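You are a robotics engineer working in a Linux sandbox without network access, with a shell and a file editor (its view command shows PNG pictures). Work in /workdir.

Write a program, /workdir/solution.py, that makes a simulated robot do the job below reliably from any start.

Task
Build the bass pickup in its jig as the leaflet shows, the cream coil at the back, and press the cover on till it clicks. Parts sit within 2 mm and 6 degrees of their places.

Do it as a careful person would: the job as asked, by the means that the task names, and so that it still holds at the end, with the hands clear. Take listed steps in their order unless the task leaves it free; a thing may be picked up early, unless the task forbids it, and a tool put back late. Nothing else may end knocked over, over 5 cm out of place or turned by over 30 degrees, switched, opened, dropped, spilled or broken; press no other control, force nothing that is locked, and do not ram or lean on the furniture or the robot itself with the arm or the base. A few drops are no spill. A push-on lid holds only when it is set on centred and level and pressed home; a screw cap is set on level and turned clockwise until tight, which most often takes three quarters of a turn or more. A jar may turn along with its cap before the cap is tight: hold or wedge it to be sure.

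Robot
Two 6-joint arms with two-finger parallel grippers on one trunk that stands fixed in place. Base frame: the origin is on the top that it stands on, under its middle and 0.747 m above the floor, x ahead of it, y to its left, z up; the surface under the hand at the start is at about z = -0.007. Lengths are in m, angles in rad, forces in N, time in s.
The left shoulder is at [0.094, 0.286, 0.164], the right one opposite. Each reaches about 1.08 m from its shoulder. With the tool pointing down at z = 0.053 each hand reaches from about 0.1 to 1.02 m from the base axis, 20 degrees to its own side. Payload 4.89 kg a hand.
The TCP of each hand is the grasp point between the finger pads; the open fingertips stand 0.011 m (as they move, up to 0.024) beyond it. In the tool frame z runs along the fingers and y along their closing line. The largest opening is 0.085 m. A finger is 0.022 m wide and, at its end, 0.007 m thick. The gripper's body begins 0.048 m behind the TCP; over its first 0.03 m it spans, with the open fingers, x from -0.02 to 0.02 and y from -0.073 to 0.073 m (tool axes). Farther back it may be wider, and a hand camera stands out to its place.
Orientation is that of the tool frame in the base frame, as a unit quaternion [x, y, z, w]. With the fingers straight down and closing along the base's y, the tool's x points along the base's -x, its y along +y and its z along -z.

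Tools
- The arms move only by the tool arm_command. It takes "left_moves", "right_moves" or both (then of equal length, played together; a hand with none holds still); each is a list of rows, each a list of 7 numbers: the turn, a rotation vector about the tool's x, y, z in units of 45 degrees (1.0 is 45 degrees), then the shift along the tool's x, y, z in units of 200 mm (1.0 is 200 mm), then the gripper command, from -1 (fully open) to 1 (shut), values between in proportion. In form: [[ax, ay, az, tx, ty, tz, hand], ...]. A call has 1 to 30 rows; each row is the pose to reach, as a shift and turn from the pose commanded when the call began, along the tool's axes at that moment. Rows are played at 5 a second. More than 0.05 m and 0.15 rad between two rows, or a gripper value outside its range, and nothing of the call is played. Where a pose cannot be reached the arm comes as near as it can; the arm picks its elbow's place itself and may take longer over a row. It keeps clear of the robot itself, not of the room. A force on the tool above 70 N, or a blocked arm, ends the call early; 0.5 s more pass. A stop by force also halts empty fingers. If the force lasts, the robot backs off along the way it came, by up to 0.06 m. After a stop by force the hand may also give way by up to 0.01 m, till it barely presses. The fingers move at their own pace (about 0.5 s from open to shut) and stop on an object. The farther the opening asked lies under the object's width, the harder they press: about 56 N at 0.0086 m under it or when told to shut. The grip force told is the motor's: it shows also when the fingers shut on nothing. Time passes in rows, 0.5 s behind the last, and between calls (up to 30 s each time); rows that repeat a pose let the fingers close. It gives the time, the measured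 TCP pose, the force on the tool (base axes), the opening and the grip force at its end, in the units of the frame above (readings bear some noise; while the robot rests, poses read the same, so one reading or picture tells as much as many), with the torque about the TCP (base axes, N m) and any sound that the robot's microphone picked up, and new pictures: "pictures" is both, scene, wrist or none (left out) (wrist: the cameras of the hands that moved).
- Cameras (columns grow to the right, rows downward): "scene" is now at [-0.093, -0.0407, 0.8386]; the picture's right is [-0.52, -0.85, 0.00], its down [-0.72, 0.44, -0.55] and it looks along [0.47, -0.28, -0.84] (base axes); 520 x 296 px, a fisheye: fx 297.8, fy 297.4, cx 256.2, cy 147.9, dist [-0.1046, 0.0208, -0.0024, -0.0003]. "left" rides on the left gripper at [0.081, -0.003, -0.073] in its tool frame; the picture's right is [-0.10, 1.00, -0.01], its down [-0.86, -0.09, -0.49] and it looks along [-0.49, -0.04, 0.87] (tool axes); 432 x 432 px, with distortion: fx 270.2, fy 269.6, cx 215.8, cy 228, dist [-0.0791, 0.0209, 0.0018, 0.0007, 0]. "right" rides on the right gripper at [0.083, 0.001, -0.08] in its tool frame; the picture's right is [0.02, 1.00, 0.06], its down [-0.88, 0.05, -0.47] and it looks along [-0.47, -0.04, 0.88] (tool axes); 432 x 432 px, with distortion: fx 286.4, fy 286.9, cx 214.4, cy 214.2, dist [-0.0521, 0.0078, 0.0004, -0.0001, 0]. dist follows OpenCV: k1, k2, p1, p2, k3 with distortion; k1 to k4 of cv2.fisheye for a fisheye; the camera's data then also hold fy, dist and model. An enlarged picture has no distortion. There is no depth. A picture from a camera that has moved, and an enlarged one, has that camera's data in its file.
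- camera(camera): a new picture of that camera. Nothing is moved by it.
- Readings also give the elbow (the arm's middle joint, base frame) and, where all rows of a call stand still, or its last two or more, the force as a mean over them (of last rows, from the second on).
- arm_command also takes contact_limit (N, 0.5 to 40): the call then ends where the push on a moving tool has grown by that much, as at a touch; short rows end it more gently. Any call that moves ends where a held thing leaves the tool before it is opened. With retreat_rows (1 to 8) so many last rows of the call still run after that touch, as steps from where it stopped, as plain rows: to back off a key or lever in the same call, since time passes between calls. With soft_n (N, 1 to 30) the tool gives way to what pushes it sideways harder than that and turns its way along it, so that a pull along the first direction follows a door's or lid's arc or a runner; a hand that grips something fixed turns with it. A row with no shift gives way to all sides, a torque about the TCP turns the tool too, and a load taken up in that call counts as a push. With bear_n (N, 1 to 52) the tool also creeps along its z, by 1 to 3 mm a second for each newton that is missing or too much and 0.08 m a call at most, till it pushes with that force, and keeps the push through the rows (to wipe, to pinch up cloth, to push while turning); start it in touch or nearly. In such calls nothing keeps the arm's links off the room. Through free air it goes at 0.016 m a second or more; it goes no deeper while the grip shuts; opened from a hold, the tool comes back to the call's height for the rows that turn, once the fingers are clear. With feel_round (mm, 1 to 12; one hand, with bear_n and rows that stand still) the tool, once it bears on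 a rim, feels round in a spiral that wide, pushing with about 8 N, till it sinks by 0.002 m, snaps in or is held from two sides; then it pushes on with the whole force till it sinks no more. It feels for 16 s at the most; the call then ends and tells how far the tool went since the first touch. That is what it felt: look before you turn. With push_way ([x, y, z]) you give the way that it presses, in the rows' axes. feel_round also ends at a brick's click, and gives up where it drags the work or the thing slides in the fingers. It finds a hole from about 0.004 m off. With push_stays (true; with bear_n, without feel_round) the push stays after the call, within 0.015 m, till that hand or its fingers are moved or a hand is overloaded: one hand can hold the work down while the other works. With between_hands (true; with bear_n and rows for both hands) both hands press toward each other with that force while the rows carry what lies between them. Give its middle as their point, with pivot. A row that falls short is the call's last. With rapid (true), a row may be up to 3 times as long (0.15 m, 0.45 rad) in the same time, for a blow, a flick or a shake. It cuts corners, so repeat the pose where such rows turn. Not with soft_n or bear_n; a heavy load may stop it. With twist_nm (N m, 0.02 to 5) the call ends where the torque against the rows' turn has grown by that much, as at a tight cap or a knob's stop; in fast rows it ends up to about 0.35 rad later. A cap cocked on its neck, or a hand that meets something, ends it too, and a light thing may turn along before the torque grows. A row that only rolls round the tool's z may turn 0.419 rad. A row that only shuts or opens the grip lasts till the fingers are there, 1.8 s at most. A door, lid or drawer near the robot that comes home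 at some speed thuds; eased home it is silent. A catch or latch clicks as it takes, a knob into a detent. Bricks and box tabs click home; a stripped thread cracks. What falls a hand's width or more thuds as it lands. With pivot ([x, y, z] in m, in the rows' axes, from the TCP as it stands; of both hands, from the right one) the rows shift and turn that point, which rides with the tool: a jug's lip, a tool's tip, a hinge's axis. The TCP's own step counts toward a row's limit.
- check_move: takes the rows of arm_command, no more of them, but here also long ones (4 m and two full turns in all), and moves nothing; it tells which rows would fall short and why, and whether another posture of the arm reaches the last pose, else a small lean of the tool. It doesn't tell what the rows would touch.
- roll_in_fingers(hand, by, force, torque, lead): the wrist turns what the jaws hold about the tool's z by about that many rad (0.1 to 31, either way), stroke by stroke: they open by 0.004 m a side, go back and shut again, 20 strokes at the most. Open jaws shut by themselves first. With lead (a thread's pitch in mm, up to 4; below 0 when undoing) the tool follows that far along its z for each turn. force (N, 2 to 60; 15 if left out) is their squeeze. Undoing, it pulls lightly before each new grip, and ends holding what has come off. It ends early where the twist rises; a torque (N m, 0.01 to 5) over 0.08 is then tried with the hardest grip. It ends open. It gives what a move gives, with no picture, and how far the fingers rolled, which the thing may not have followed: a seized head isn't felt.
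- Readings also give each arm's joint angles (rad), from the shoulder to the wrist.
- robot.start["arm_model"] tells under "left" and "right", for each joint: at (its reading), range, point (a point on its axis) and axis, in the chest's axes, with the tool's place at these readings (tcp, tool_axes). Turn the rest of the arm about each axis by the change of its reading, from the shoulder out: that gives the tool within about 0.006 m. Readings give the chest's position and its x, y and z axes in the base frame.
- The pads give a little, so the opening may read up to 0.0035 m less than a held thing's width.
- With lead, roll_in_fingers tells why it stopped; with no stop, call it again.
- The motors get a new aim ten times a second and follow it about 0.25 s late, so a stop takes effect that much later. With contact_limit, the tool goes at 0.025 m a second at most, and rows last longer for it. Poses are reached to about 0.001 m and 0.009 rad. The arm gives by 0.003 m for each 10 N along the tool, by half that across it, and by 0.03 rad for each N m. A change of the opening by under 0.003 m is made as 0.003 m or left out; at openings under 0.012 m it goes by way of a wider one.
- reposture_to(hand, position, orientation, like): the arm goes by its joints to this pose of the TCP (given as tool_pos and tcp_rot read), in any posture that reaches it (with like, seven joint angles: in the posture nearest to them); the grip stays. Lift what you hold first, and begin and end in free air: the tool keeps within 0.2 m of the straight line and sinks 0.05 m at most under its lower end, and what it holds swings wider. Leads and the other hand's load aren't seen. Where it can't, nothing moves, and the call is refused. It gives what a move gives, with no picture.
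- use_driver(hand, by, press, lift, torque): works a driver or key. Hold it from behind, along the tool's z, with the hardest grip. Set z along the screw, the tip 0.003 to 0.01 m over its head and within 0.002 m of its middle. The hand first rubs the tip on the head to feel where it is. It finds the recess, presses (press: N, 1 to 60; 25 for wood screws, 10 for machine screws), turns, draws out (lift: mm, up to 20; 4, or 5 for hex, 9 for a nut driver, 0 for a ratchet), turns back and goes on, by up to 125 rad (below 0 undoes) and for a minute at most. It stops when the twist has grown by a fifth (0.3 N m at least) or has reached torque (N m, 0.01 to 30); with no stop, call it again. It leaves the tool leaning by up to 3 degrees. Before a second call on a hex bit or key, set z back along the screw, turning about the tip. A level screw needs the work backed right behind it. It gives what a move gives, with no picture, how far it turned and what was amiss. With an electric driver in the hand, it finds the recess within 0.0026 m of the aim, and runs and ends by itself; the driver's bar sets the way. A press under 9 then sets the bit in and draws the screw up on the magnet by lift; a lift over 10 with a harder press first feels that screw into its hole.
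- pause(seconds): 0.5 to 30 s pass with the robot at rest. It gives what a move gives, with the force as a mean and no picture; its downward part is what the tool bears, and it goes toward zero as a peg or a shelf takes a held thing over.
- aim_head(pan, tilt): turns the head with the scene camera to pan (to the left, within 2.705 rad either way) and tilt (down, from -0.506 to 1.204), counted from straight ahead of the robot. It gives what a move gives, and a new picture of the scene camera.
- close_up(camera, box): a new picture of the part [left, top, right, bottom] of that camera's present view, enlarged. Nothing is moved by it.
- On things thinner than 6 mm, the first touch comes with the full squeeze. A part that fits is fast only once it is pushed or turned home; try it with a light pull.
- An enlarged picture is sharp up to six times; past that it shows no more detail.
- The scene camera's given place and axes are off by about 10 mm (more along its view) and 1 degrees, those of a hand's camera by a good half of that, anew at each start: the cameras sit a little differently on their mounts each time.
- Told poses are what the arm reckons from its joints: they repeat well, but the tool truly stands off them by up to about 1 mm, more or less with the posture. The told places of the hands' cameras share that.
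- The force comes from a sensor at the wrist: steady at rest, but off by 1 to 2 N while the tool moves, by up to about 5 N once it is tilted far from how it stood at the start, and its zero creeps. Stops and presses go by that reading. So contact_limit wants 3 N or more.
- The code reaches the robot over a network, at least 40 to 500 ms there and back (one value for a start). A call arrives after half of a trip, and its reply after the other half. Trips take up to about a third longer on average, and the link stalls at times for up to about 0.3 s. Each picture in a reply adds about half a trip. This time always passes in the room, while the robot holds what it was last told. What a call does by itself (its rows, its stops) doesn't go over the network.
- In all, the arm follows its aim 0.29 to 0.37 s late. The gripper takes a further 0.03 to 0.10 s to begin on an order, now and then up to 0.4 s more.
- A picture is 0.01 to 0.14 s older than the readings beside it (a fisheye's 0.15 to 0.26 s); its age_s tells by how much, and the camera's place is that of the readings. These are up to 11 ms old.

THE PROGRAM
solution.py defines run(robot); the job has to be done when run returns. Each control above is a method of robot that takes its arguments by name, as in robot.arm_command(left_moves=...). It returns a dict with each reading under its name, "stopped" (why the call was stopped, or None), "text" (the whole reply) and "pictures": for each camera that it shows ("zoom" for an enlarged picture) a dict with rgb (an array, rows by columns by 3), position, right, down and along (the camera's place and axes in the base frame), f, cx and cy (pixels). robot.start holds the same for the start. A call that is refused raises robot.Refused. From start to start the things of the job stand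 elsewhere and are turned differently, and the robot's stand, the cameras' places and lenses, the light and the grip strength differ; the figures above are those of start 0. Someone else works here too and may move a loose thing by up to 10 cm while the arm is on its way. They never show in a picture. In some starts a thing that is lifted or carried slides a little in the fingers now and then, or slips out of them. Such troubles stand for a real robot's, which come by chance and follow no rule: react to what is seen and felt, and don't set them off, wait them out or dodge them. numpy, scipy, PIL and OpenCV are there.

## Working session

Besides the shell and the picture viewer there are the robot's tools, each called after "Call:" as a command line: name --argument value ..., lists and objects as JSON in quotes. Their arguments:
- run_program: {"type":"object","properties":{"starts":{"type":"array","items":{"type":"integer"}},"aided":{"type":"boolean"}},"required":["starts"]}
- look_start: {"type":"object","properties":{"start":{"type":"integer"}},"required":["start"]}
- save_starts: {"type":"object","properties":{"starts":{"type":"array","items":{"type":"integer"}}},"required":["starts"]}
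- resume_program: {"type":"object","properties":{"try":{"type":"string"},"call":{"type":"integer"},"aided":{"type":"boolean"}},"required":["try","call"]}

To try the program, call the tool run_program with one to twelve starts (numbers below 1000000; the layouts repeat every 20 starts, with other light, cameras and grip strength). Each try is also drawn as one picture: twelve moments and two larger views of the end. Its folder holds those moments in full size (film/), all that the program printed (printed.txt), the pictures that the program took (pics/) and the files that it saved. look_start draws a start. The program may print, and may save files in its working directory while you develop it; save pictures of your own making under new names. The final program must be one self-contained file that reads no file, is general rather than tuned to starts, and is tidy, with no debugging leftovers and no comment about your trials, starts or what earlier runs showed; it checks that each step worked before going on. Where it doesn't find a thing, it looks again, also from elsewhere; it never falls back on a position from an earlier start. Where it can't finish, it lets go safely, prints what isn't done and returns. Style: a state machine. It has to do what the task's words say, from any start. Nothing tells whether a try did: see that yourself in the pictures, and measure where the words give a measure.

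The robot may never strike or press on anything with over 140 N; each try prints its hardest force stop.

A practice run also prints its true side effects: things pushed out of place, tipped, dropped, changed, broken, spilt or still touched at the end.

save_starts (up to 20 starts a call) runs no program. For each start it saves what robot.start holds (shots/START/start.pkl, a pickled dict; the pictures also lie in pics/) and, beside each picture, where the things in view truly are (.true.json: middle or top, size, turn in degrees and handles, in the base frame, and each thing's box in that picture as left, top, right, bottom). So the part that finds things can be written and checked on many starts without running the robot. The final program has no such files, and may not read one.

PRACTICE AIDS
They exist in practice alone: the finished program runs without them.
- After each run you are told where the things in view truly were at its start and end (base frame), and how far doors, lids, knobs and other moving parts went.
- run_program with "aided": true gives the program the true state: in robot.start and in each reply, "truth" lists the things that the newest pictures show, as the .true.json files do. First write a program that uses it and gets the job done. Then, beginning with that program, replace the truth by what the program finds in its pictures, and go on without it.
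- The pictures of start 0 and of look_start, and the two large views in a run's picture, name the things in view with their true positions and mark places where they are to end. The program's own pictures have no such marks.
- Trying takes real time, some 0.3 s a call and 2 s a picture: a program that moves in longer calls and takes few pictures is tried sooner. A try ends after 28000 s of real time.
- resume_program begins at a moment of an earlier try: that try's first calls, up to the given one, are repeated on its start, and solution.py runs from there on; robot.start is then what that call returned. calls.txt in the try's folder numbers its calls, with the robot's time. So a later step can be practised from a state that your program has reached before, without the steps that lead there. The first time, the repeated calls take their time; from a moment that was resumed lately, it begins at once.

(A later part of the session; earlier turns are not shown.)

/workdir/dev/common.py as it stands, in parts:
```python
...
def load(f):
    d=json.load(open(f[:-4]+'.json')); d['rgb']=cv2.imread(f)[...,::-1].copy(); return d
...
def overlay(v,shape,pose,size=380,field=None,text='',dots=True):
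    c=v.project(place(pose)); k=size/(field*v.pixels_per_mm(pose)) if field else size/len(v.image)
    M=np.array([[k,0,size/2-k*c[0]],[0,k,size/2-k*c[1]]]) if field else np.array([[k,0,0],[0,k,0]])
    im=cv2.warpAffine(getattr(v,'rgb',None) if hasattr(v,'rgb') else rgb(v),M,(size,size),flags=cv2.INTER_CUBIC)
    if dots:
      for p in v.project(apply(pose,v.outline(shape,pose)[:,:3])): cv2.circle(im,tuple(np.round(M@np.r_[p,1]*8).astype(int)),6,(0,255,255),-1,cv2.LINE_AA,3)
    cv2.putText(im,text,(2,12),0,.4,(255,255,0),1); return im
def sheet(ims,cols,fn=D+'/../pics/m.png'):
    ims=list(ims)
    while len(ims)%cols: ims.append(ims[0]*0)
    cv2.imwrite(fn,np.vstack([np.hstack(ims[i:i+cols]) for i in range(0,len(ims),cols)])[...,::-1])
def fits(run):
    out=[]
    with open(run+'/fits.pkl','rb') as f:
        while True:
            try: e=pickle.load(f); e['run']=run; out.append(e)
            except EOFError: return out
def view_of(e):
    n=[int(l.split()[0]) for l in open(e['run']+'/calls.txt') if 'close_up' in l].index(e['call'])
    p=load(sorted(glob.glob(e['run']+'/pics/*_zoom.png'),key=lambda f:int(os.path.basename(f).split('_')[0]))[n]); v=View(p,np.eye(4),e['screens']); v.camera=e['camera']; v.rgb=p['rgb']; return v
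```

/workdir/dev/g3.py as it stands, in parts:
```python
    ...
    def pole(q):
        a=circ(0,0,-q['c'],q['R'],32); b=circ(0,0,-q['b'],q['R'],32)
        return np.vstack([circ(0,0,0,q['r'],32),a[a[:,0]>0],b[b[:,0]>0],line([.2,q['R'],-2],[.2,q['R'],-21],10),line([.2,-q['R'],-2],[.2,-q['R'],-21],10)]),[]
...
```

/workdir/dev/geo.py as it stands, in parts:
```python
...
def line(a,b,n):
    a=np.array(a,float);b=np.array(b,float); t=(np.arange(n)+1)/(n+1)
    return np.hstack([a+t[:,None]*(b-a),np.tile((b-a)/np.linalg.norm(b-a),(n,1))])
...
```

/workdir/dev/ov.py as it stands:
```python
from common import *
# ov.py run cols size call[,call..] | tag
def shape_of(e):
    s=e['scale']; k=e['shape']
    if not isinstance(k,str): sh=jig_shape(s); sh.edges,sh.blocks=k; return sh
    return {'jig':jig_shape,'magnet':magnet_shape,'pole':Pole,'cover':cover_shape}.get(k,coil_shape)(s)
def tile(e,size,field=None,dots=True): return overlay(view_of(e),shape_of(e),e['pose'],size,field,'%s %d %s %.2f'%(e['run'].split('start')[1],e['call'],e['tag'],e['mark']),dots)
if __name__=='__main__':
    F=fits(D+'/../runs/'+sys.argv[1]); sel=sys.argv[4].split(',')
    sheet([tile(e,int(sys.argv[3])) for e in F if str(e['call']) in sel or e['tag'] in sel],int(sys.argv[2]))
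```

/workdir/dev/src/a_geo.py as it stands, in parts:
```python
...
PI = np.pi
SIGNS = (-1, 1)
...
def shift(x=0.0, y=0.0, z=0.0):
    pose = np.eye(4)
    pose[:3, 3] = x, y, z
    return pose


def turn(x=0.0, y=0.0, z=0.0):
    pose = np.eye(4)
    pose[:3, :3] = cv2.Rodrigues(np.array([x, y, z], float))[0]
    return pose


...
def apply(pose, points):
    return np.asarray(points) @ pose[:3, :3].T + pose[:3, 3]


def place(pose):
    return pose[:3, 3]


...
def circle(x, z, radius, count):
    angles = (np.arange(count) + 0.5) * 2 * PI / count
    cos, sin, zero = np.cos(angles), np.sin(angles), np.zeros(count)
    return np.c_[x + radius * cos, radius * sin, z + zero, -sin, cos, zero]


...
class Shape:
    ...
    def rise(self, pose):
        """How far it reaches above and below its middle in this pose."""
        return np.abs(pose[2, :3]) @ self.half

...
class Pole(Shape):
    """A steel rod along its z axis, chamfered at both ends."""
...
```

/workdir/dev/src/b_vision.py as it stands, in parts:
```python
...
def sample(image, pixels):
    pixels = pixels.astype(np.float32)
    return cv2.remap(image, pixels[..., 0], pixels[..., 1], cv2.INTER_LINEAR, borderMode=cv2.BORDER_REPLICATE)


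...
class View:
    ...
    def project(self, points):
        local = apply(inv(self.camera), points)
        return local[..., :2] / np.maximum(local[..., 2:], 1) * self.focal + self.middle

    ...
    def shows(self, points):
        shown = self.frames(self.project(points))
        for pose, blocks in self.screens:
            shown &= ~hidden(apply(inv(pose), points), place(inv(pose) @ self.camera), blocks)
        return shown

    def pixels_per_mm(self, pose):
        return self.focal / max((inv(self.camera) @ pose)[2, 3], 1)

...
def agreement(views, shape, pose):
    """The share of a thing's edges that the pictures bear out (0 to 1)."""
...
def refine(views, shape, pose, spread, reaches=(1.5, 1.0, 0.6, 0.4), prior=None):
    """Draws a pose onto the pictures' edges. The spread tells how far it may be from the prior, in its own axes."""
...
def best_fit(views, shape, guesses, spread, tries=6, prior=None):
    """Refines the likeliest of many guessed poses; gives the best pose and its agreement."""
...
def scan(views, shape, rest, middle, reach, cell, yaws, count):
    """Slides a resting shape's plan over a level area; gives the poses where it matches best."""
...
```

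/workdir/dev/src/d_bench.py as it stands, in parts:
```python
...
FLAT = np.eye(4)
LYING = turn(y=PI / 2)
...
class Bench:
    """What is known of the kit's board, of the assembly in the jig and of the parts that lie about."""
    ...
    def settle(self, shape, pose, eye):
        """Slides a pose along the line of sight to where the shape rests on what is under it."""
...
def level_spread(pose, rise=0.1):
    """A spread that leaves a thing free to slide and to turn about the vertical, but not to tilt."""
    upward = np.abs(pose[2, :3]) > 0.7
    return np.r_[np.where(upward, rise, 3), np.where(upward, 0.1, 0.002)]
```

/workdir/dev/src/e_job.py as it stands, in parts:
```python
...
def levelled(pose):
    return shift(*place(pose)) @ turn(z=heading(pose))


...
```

View /workdir/pics/m.png

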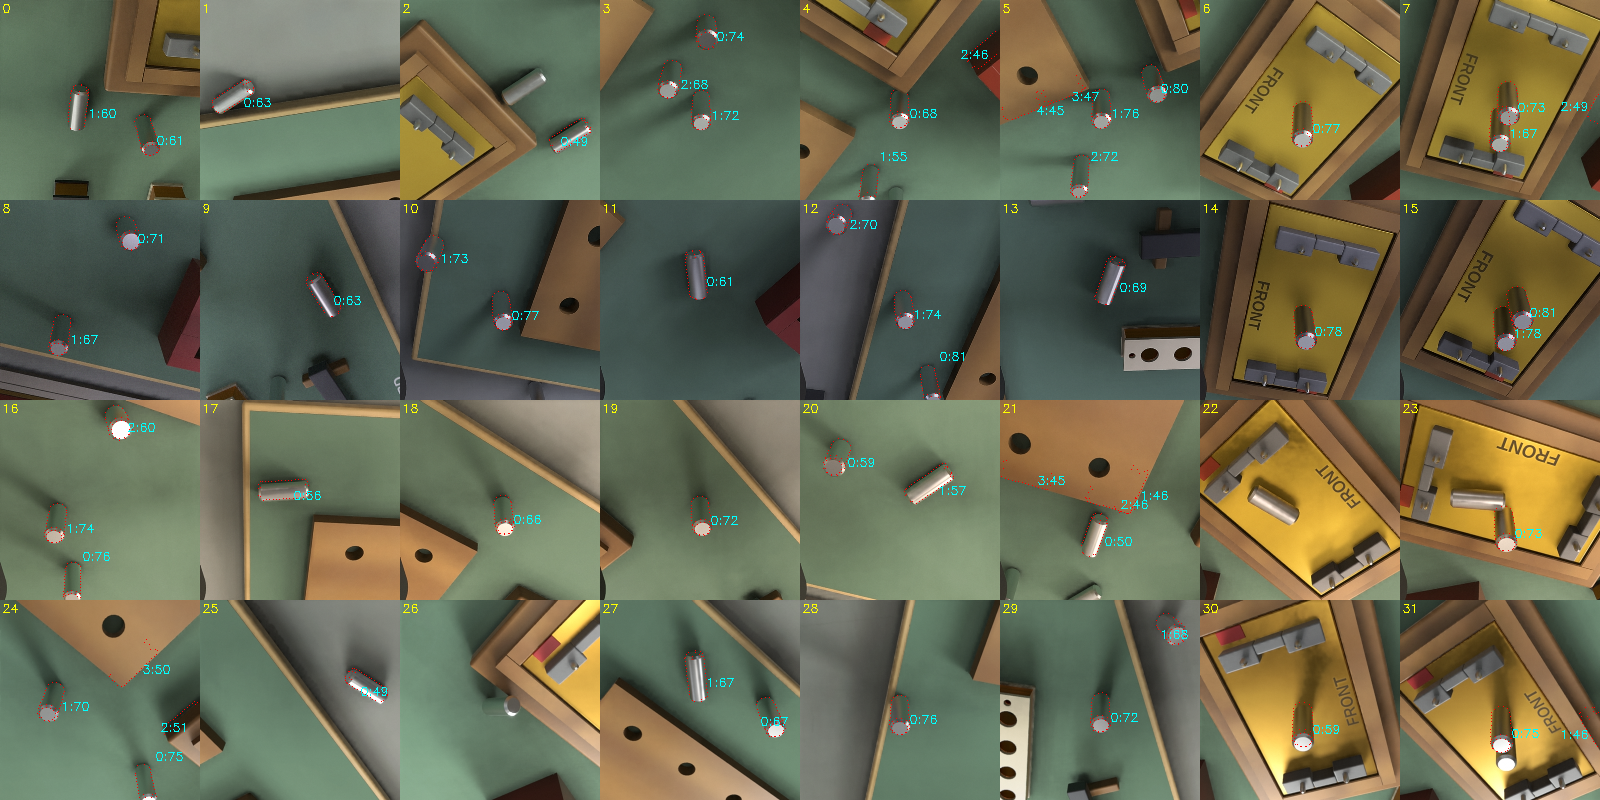

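```bash
cd /workdir/dev; cat > pb1.py <<'E'
from ov import *
G=pickle.load(open('pg.pkl','rb'))
bad={4:[2],5:[3,4],7:[2],21:[1,2,3],24:[2,3],31:[1]}
add={2:[((510,97),(541,77),0)],22:[((55,94),(92,117),1)],23:[((55,97),(100,103),1)],31:[((106,164),None,1)]}
T=[]; ims=[]
for i,(st,g,acc) in enumerate(G):
    F=fits('../runs/014_start%d'%st); H=[e for e in F if e['tag']=='head'][0]; b=Bench(H['pose'],H['scale']); sh=b.steps[3].kind.shape
    P=[p for j,(p,m) in enumerate(acc) if j not in bad.get(i,[])]
    V=[view_of(e) for e in g]; v=V[0]
    def hit(px,z):
        px=np.array(px,float)%200*len(v.image)/200; d=v.camera[:3,:3]@np.r_[(px-v.middle)/v.focal,1]; return place(v.camera)+d*(z-v.camera[2,3])/d[2]
    for a,c,on in add.get(i,[]):
        z=b.pose[2,3] if on else b.board_top
        if c: A,C=hit(a,z+4.6),hit(c,z+4.6); P.append(shift(*(A+C)/2)@turn(z=np.arctan2(*(C-A)[1::-1]))@LYING)
        else: P.append(shift(*hit(a,z+24.9))@shift(z=-12.45))
    Q=[]
    for p in P:
        p,m=best_fit(V,sh,[p]+[shift(x,y)@p@turn(x=a if p[2,2]<.5 else 0) for x,y,a in product(range(-3,4),range(-3,4),(-.08,0,.08))],level_spread(p,.5),10); Q.append(p)
        if p[2,2]<.5: ims+=[overlay(w,sh,p,196,40,'%d %.2f'%(i,agreement([w],sh,p))) for w in V[:3]]
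    T.append((st,g,Q,H['pose'],H['scale']))
pickle.dump(T,open('pt.pkl','wb')); sheet(ims,9)
E
time python pb1.py
```

```text
real	0m11.567s
user	0m11.638s
sys	0m0.084s
```

View /workdir/pics/m.png

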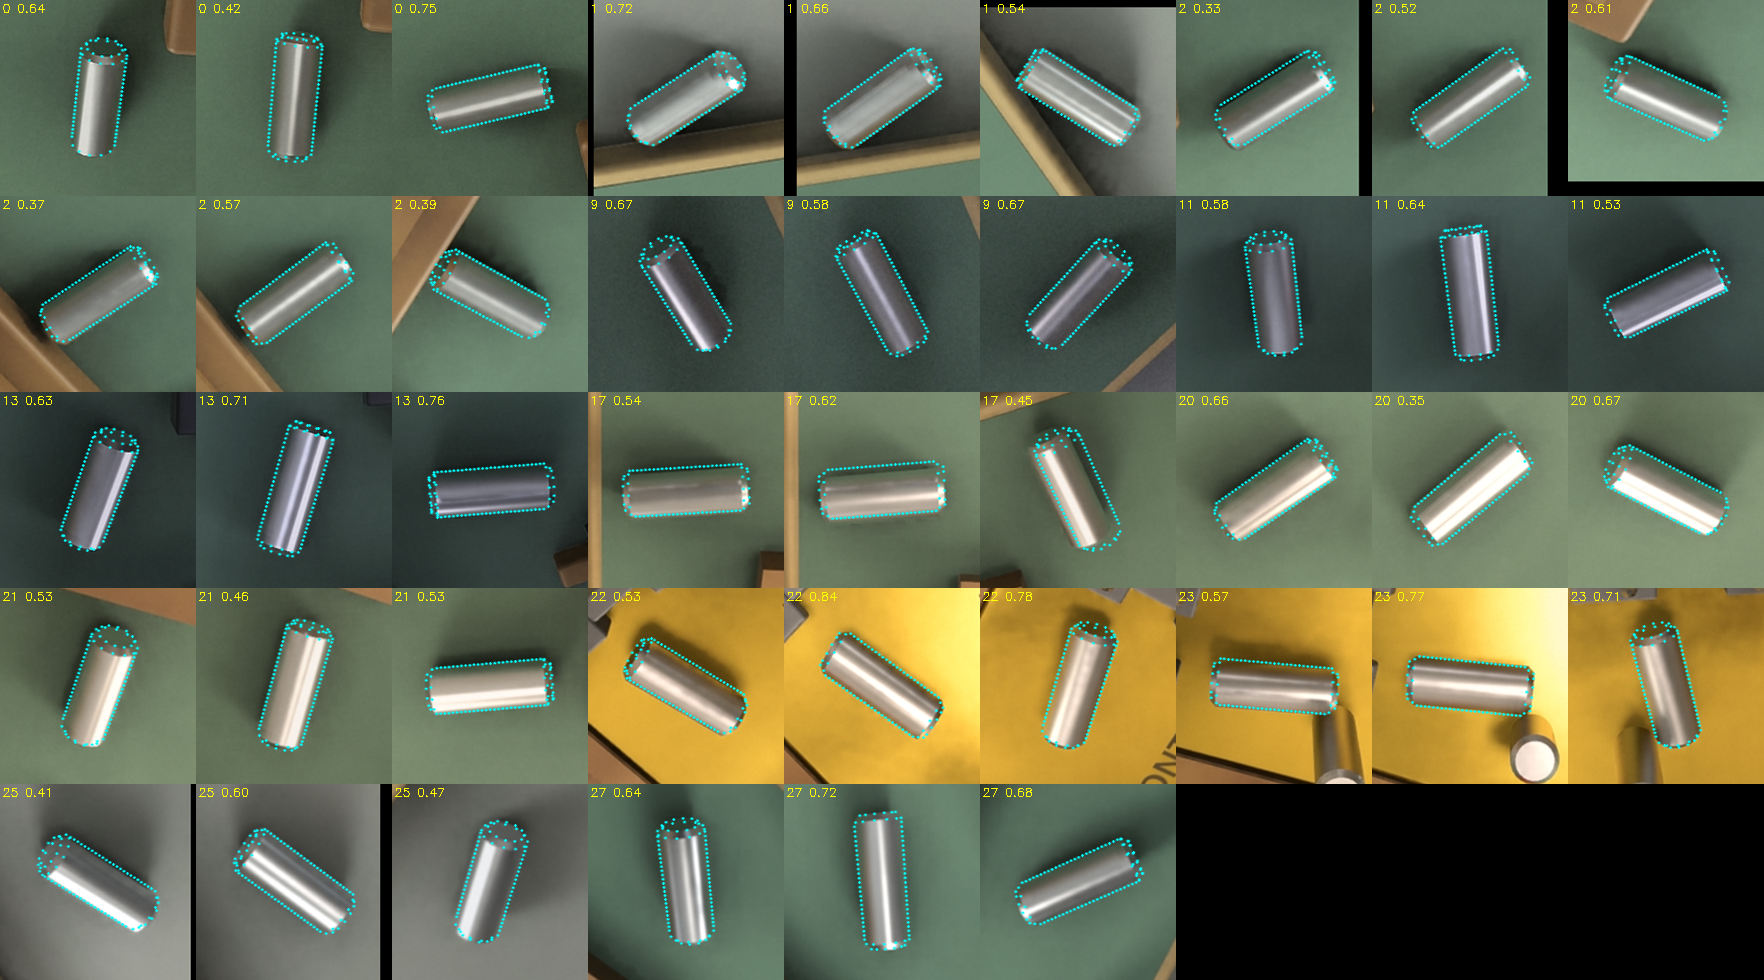

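```bash
cd /workdir/dev; cat > pb2.py <<'E'
from ov import *
T=pickle.load(open('pt.pkl','rb'))
cases=[]
for i,(st,g,Q,J,s) in enumerate(T):
    if i==26: continue
    for e in g: cases.append((e,Q,J,s,place(e['pose']),45))
for run in ('013_start1','013_start7','013_start9'):
    F=fits('../runs/'+run); J=[e for e in F if e['tag']=='jig'][0]['pose']; J=levelled(J)
    for a,c in zip(F,F[1:]):
        if a['tag']=='first' and c['tag']=='second' and c['shape']=='pole':
            for e in (a,c): cases.append((e,[c['pose']],J,e['scale'],place(c['pose'])-[0,0,12],18))
    if run=='013_start1':
        e=[e for e in F if e['call']==394][0]; cases.append((e,[shift(121,-159.3,-1)@turn(z=2.12)@LYING],J,e['scale'],np.array([120,-160,-5.5]),25))
pickle.dump(cases,open('pc.pkl','wb'))
R=[]
for n,(e,Q,J,s,mid,reach) in enumerate(cases):
    v=view_of(e); b=Bench(J,s); k=b.steps[3].kind; sh=k.shape
    for rest in (FLAT,LYING):
        for rank,g in enumerate(scan([v],sh,rest,mid+[0,0,sh.rise(rest)],reach,.7 if rest is FLAT else 1,[0] if rest is FLAT else np.arange(0,PI,.13),40)):
            g=b.settle(sh,g,place(v.camera)); p=refine([v],sh,g,level_spread(g,2))
            if not v.shows(place(p)[None]+[0,0,sh.rise(p)])[0]: continue
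            top=lambda p: v.project(place(p)+[0,0,sh.rise(p)])
            d=[norm(top(p)-top(q))/v.pixels_per_mm(q) for q in Q]; j=int(np.argmin(d))
            lab=2 if d[j]<2.5 and abs(p[:3,2]@Q[j][:3,2])>.97 else 1 if d[j]<14 else 0
            R.append((n,j,lab,rank,p,agreement([v],sh,p),v.tone(sh,p),v.brightness))
pickle.dump(R,open('pr.pkl','wb')); print(len(cases),len(R))
E
time python pb2.py
cat > pb3.py <<'E'
from ov import *
cases=pickle.load(open('pc.pkl','rb')); R=pickle.load(open('pr.pkl','rb'))
def spokes(pole,eye,upright):
    if upright: return np.array([circle(0, pole.half[2], radius, 16)[:, :3] for radius in (0.5, 2.2, 4.2, 5.5)])
    up=np.r_[eye[:2],0]/norm(eye[:2]); side=np.cross(up,(0,0,1))
    A=[[h*up+a*t*side+[0,0,u] for h,t in ((4,0),(4,1),(1,4.3),(0,6))] for a in SIGNS for u in (-9,-4.5,0,4.5,9)]
    A+=[[4*up+t*side+[0,0,a*u] for u in (5,8.5,12.5,14.5)] for a in SIGNS for t in (-1.5,0,1.5)]
    return np.swapaxes(A,0,1)
out=[]; last=None
for n,j,lab,rank,p,m,tone,br in R:
    if n!=last: v=view_of(cases[n][0]); last=n; sh=Pole(cases[n][3])
    t=sample(v.image,v.project(apply(p,spokes(sh,place(inv(p)@v.camera),p[2,2]>.9))))
    f=[]
    for w in (t.mean(2),t.min(2)): f.append(np.sort(w[:2].min(0)-w[2:].min(0))[2])
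    core=t[:2].mean(0); d=core-t[2:]; c=d-d.mean(2,keepdims=True)
    f.append(np.sort((d.mean(2)+1.5*norm(c,axis=2)).max(0))[2])
    f.append(np.sort((np.abs(d.mean(2))+1.5*norm(c,axis=2)).max(0))[2])
    core=np.median(core,0)
    out.append((n,j,lab,rank,p[2,2]>.9,m,*f,core[0]-core[1],core[1]-core[2],core.mean()-br))
np.save('pf.npy',np.array(out,float))
E
time python pb3.py
cat > pb4.py <<'E'
from ov import *
cases=pickle.load(open('pc.pkl','rb')); A=np.load('pf.npy')
import itertools
img=np.full((800,1600,3),255,np.uint8)
for r,up in enumerate((1,0)):
  for c in range(4):
    for lab,col in ((0,(0,0,255)),(1,(0,190,255)),(2,(0,140,0))):
        for a in A[(A[:,2]==lab)&(A[:,4]==up)&(A[:,12]>-.5)&(abs(A[:,10])<.3)]: cv2.circle(img,(int(c*400+a[5]*400),int(r*400+300-np.clip(a[6+c],-.3,.95)*300)),1+(lab==2),col,-1)
    for y in np.arange(0,1,.2): cv2.line(img,(c*400,int(r*400+300-y*300)),(c*400+390,int(r*400+300-y*300)),(200,200,200))
    cv2.line(img,(c*400+200,r*400),(c*400+200,r*400+390),(0,0,0))
cv2.imwrite('../pics/m.png',img)
for n,(e,Q,J,s,mid,reach) in enumerate(cases):
    for j,q in enumerate(Q):
        if np.abs(place(q)-mid)[:2].max()<reach-8:
            k=A[(A[:,0]==n)&(A[:,1]==j)&(A[:,2]==2)]
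            if not len(k) or k[:,3].min()>8: print('miss' if not len(k) else k[:,3].min(),n,e['run'][-7:],e['call'],q[2,2]>.9,end='; ')
print(); print(np.percentile(A[A[:,2]==2][:,10:],[0,2,50,98,100],axis=0))
E
python pb4.py
```

```text
173 8274
miss 1 _start4 133 False; miss 3 _start4 139 False; miss 9 _start4 238 False; miss 39 start22 163 False; miss 105 start28 207 False; miss 106 start28 210 False; miss 107 start28 213 False; miss 171 _start9 372 True; 
[[-0.07 -0.11 -0.18]
 [-0.06 -0.11 -0.06]
 [-0.    0.02  0.42]
 [ 0.08  0.1   0.77]
 [ 0.08  0.12  0.94]]
real	0m45.624s
user	0m45.570s
sys	0m0.152s

real	0m4.367s
user	0m4.432s
sys	0m0.088s
```

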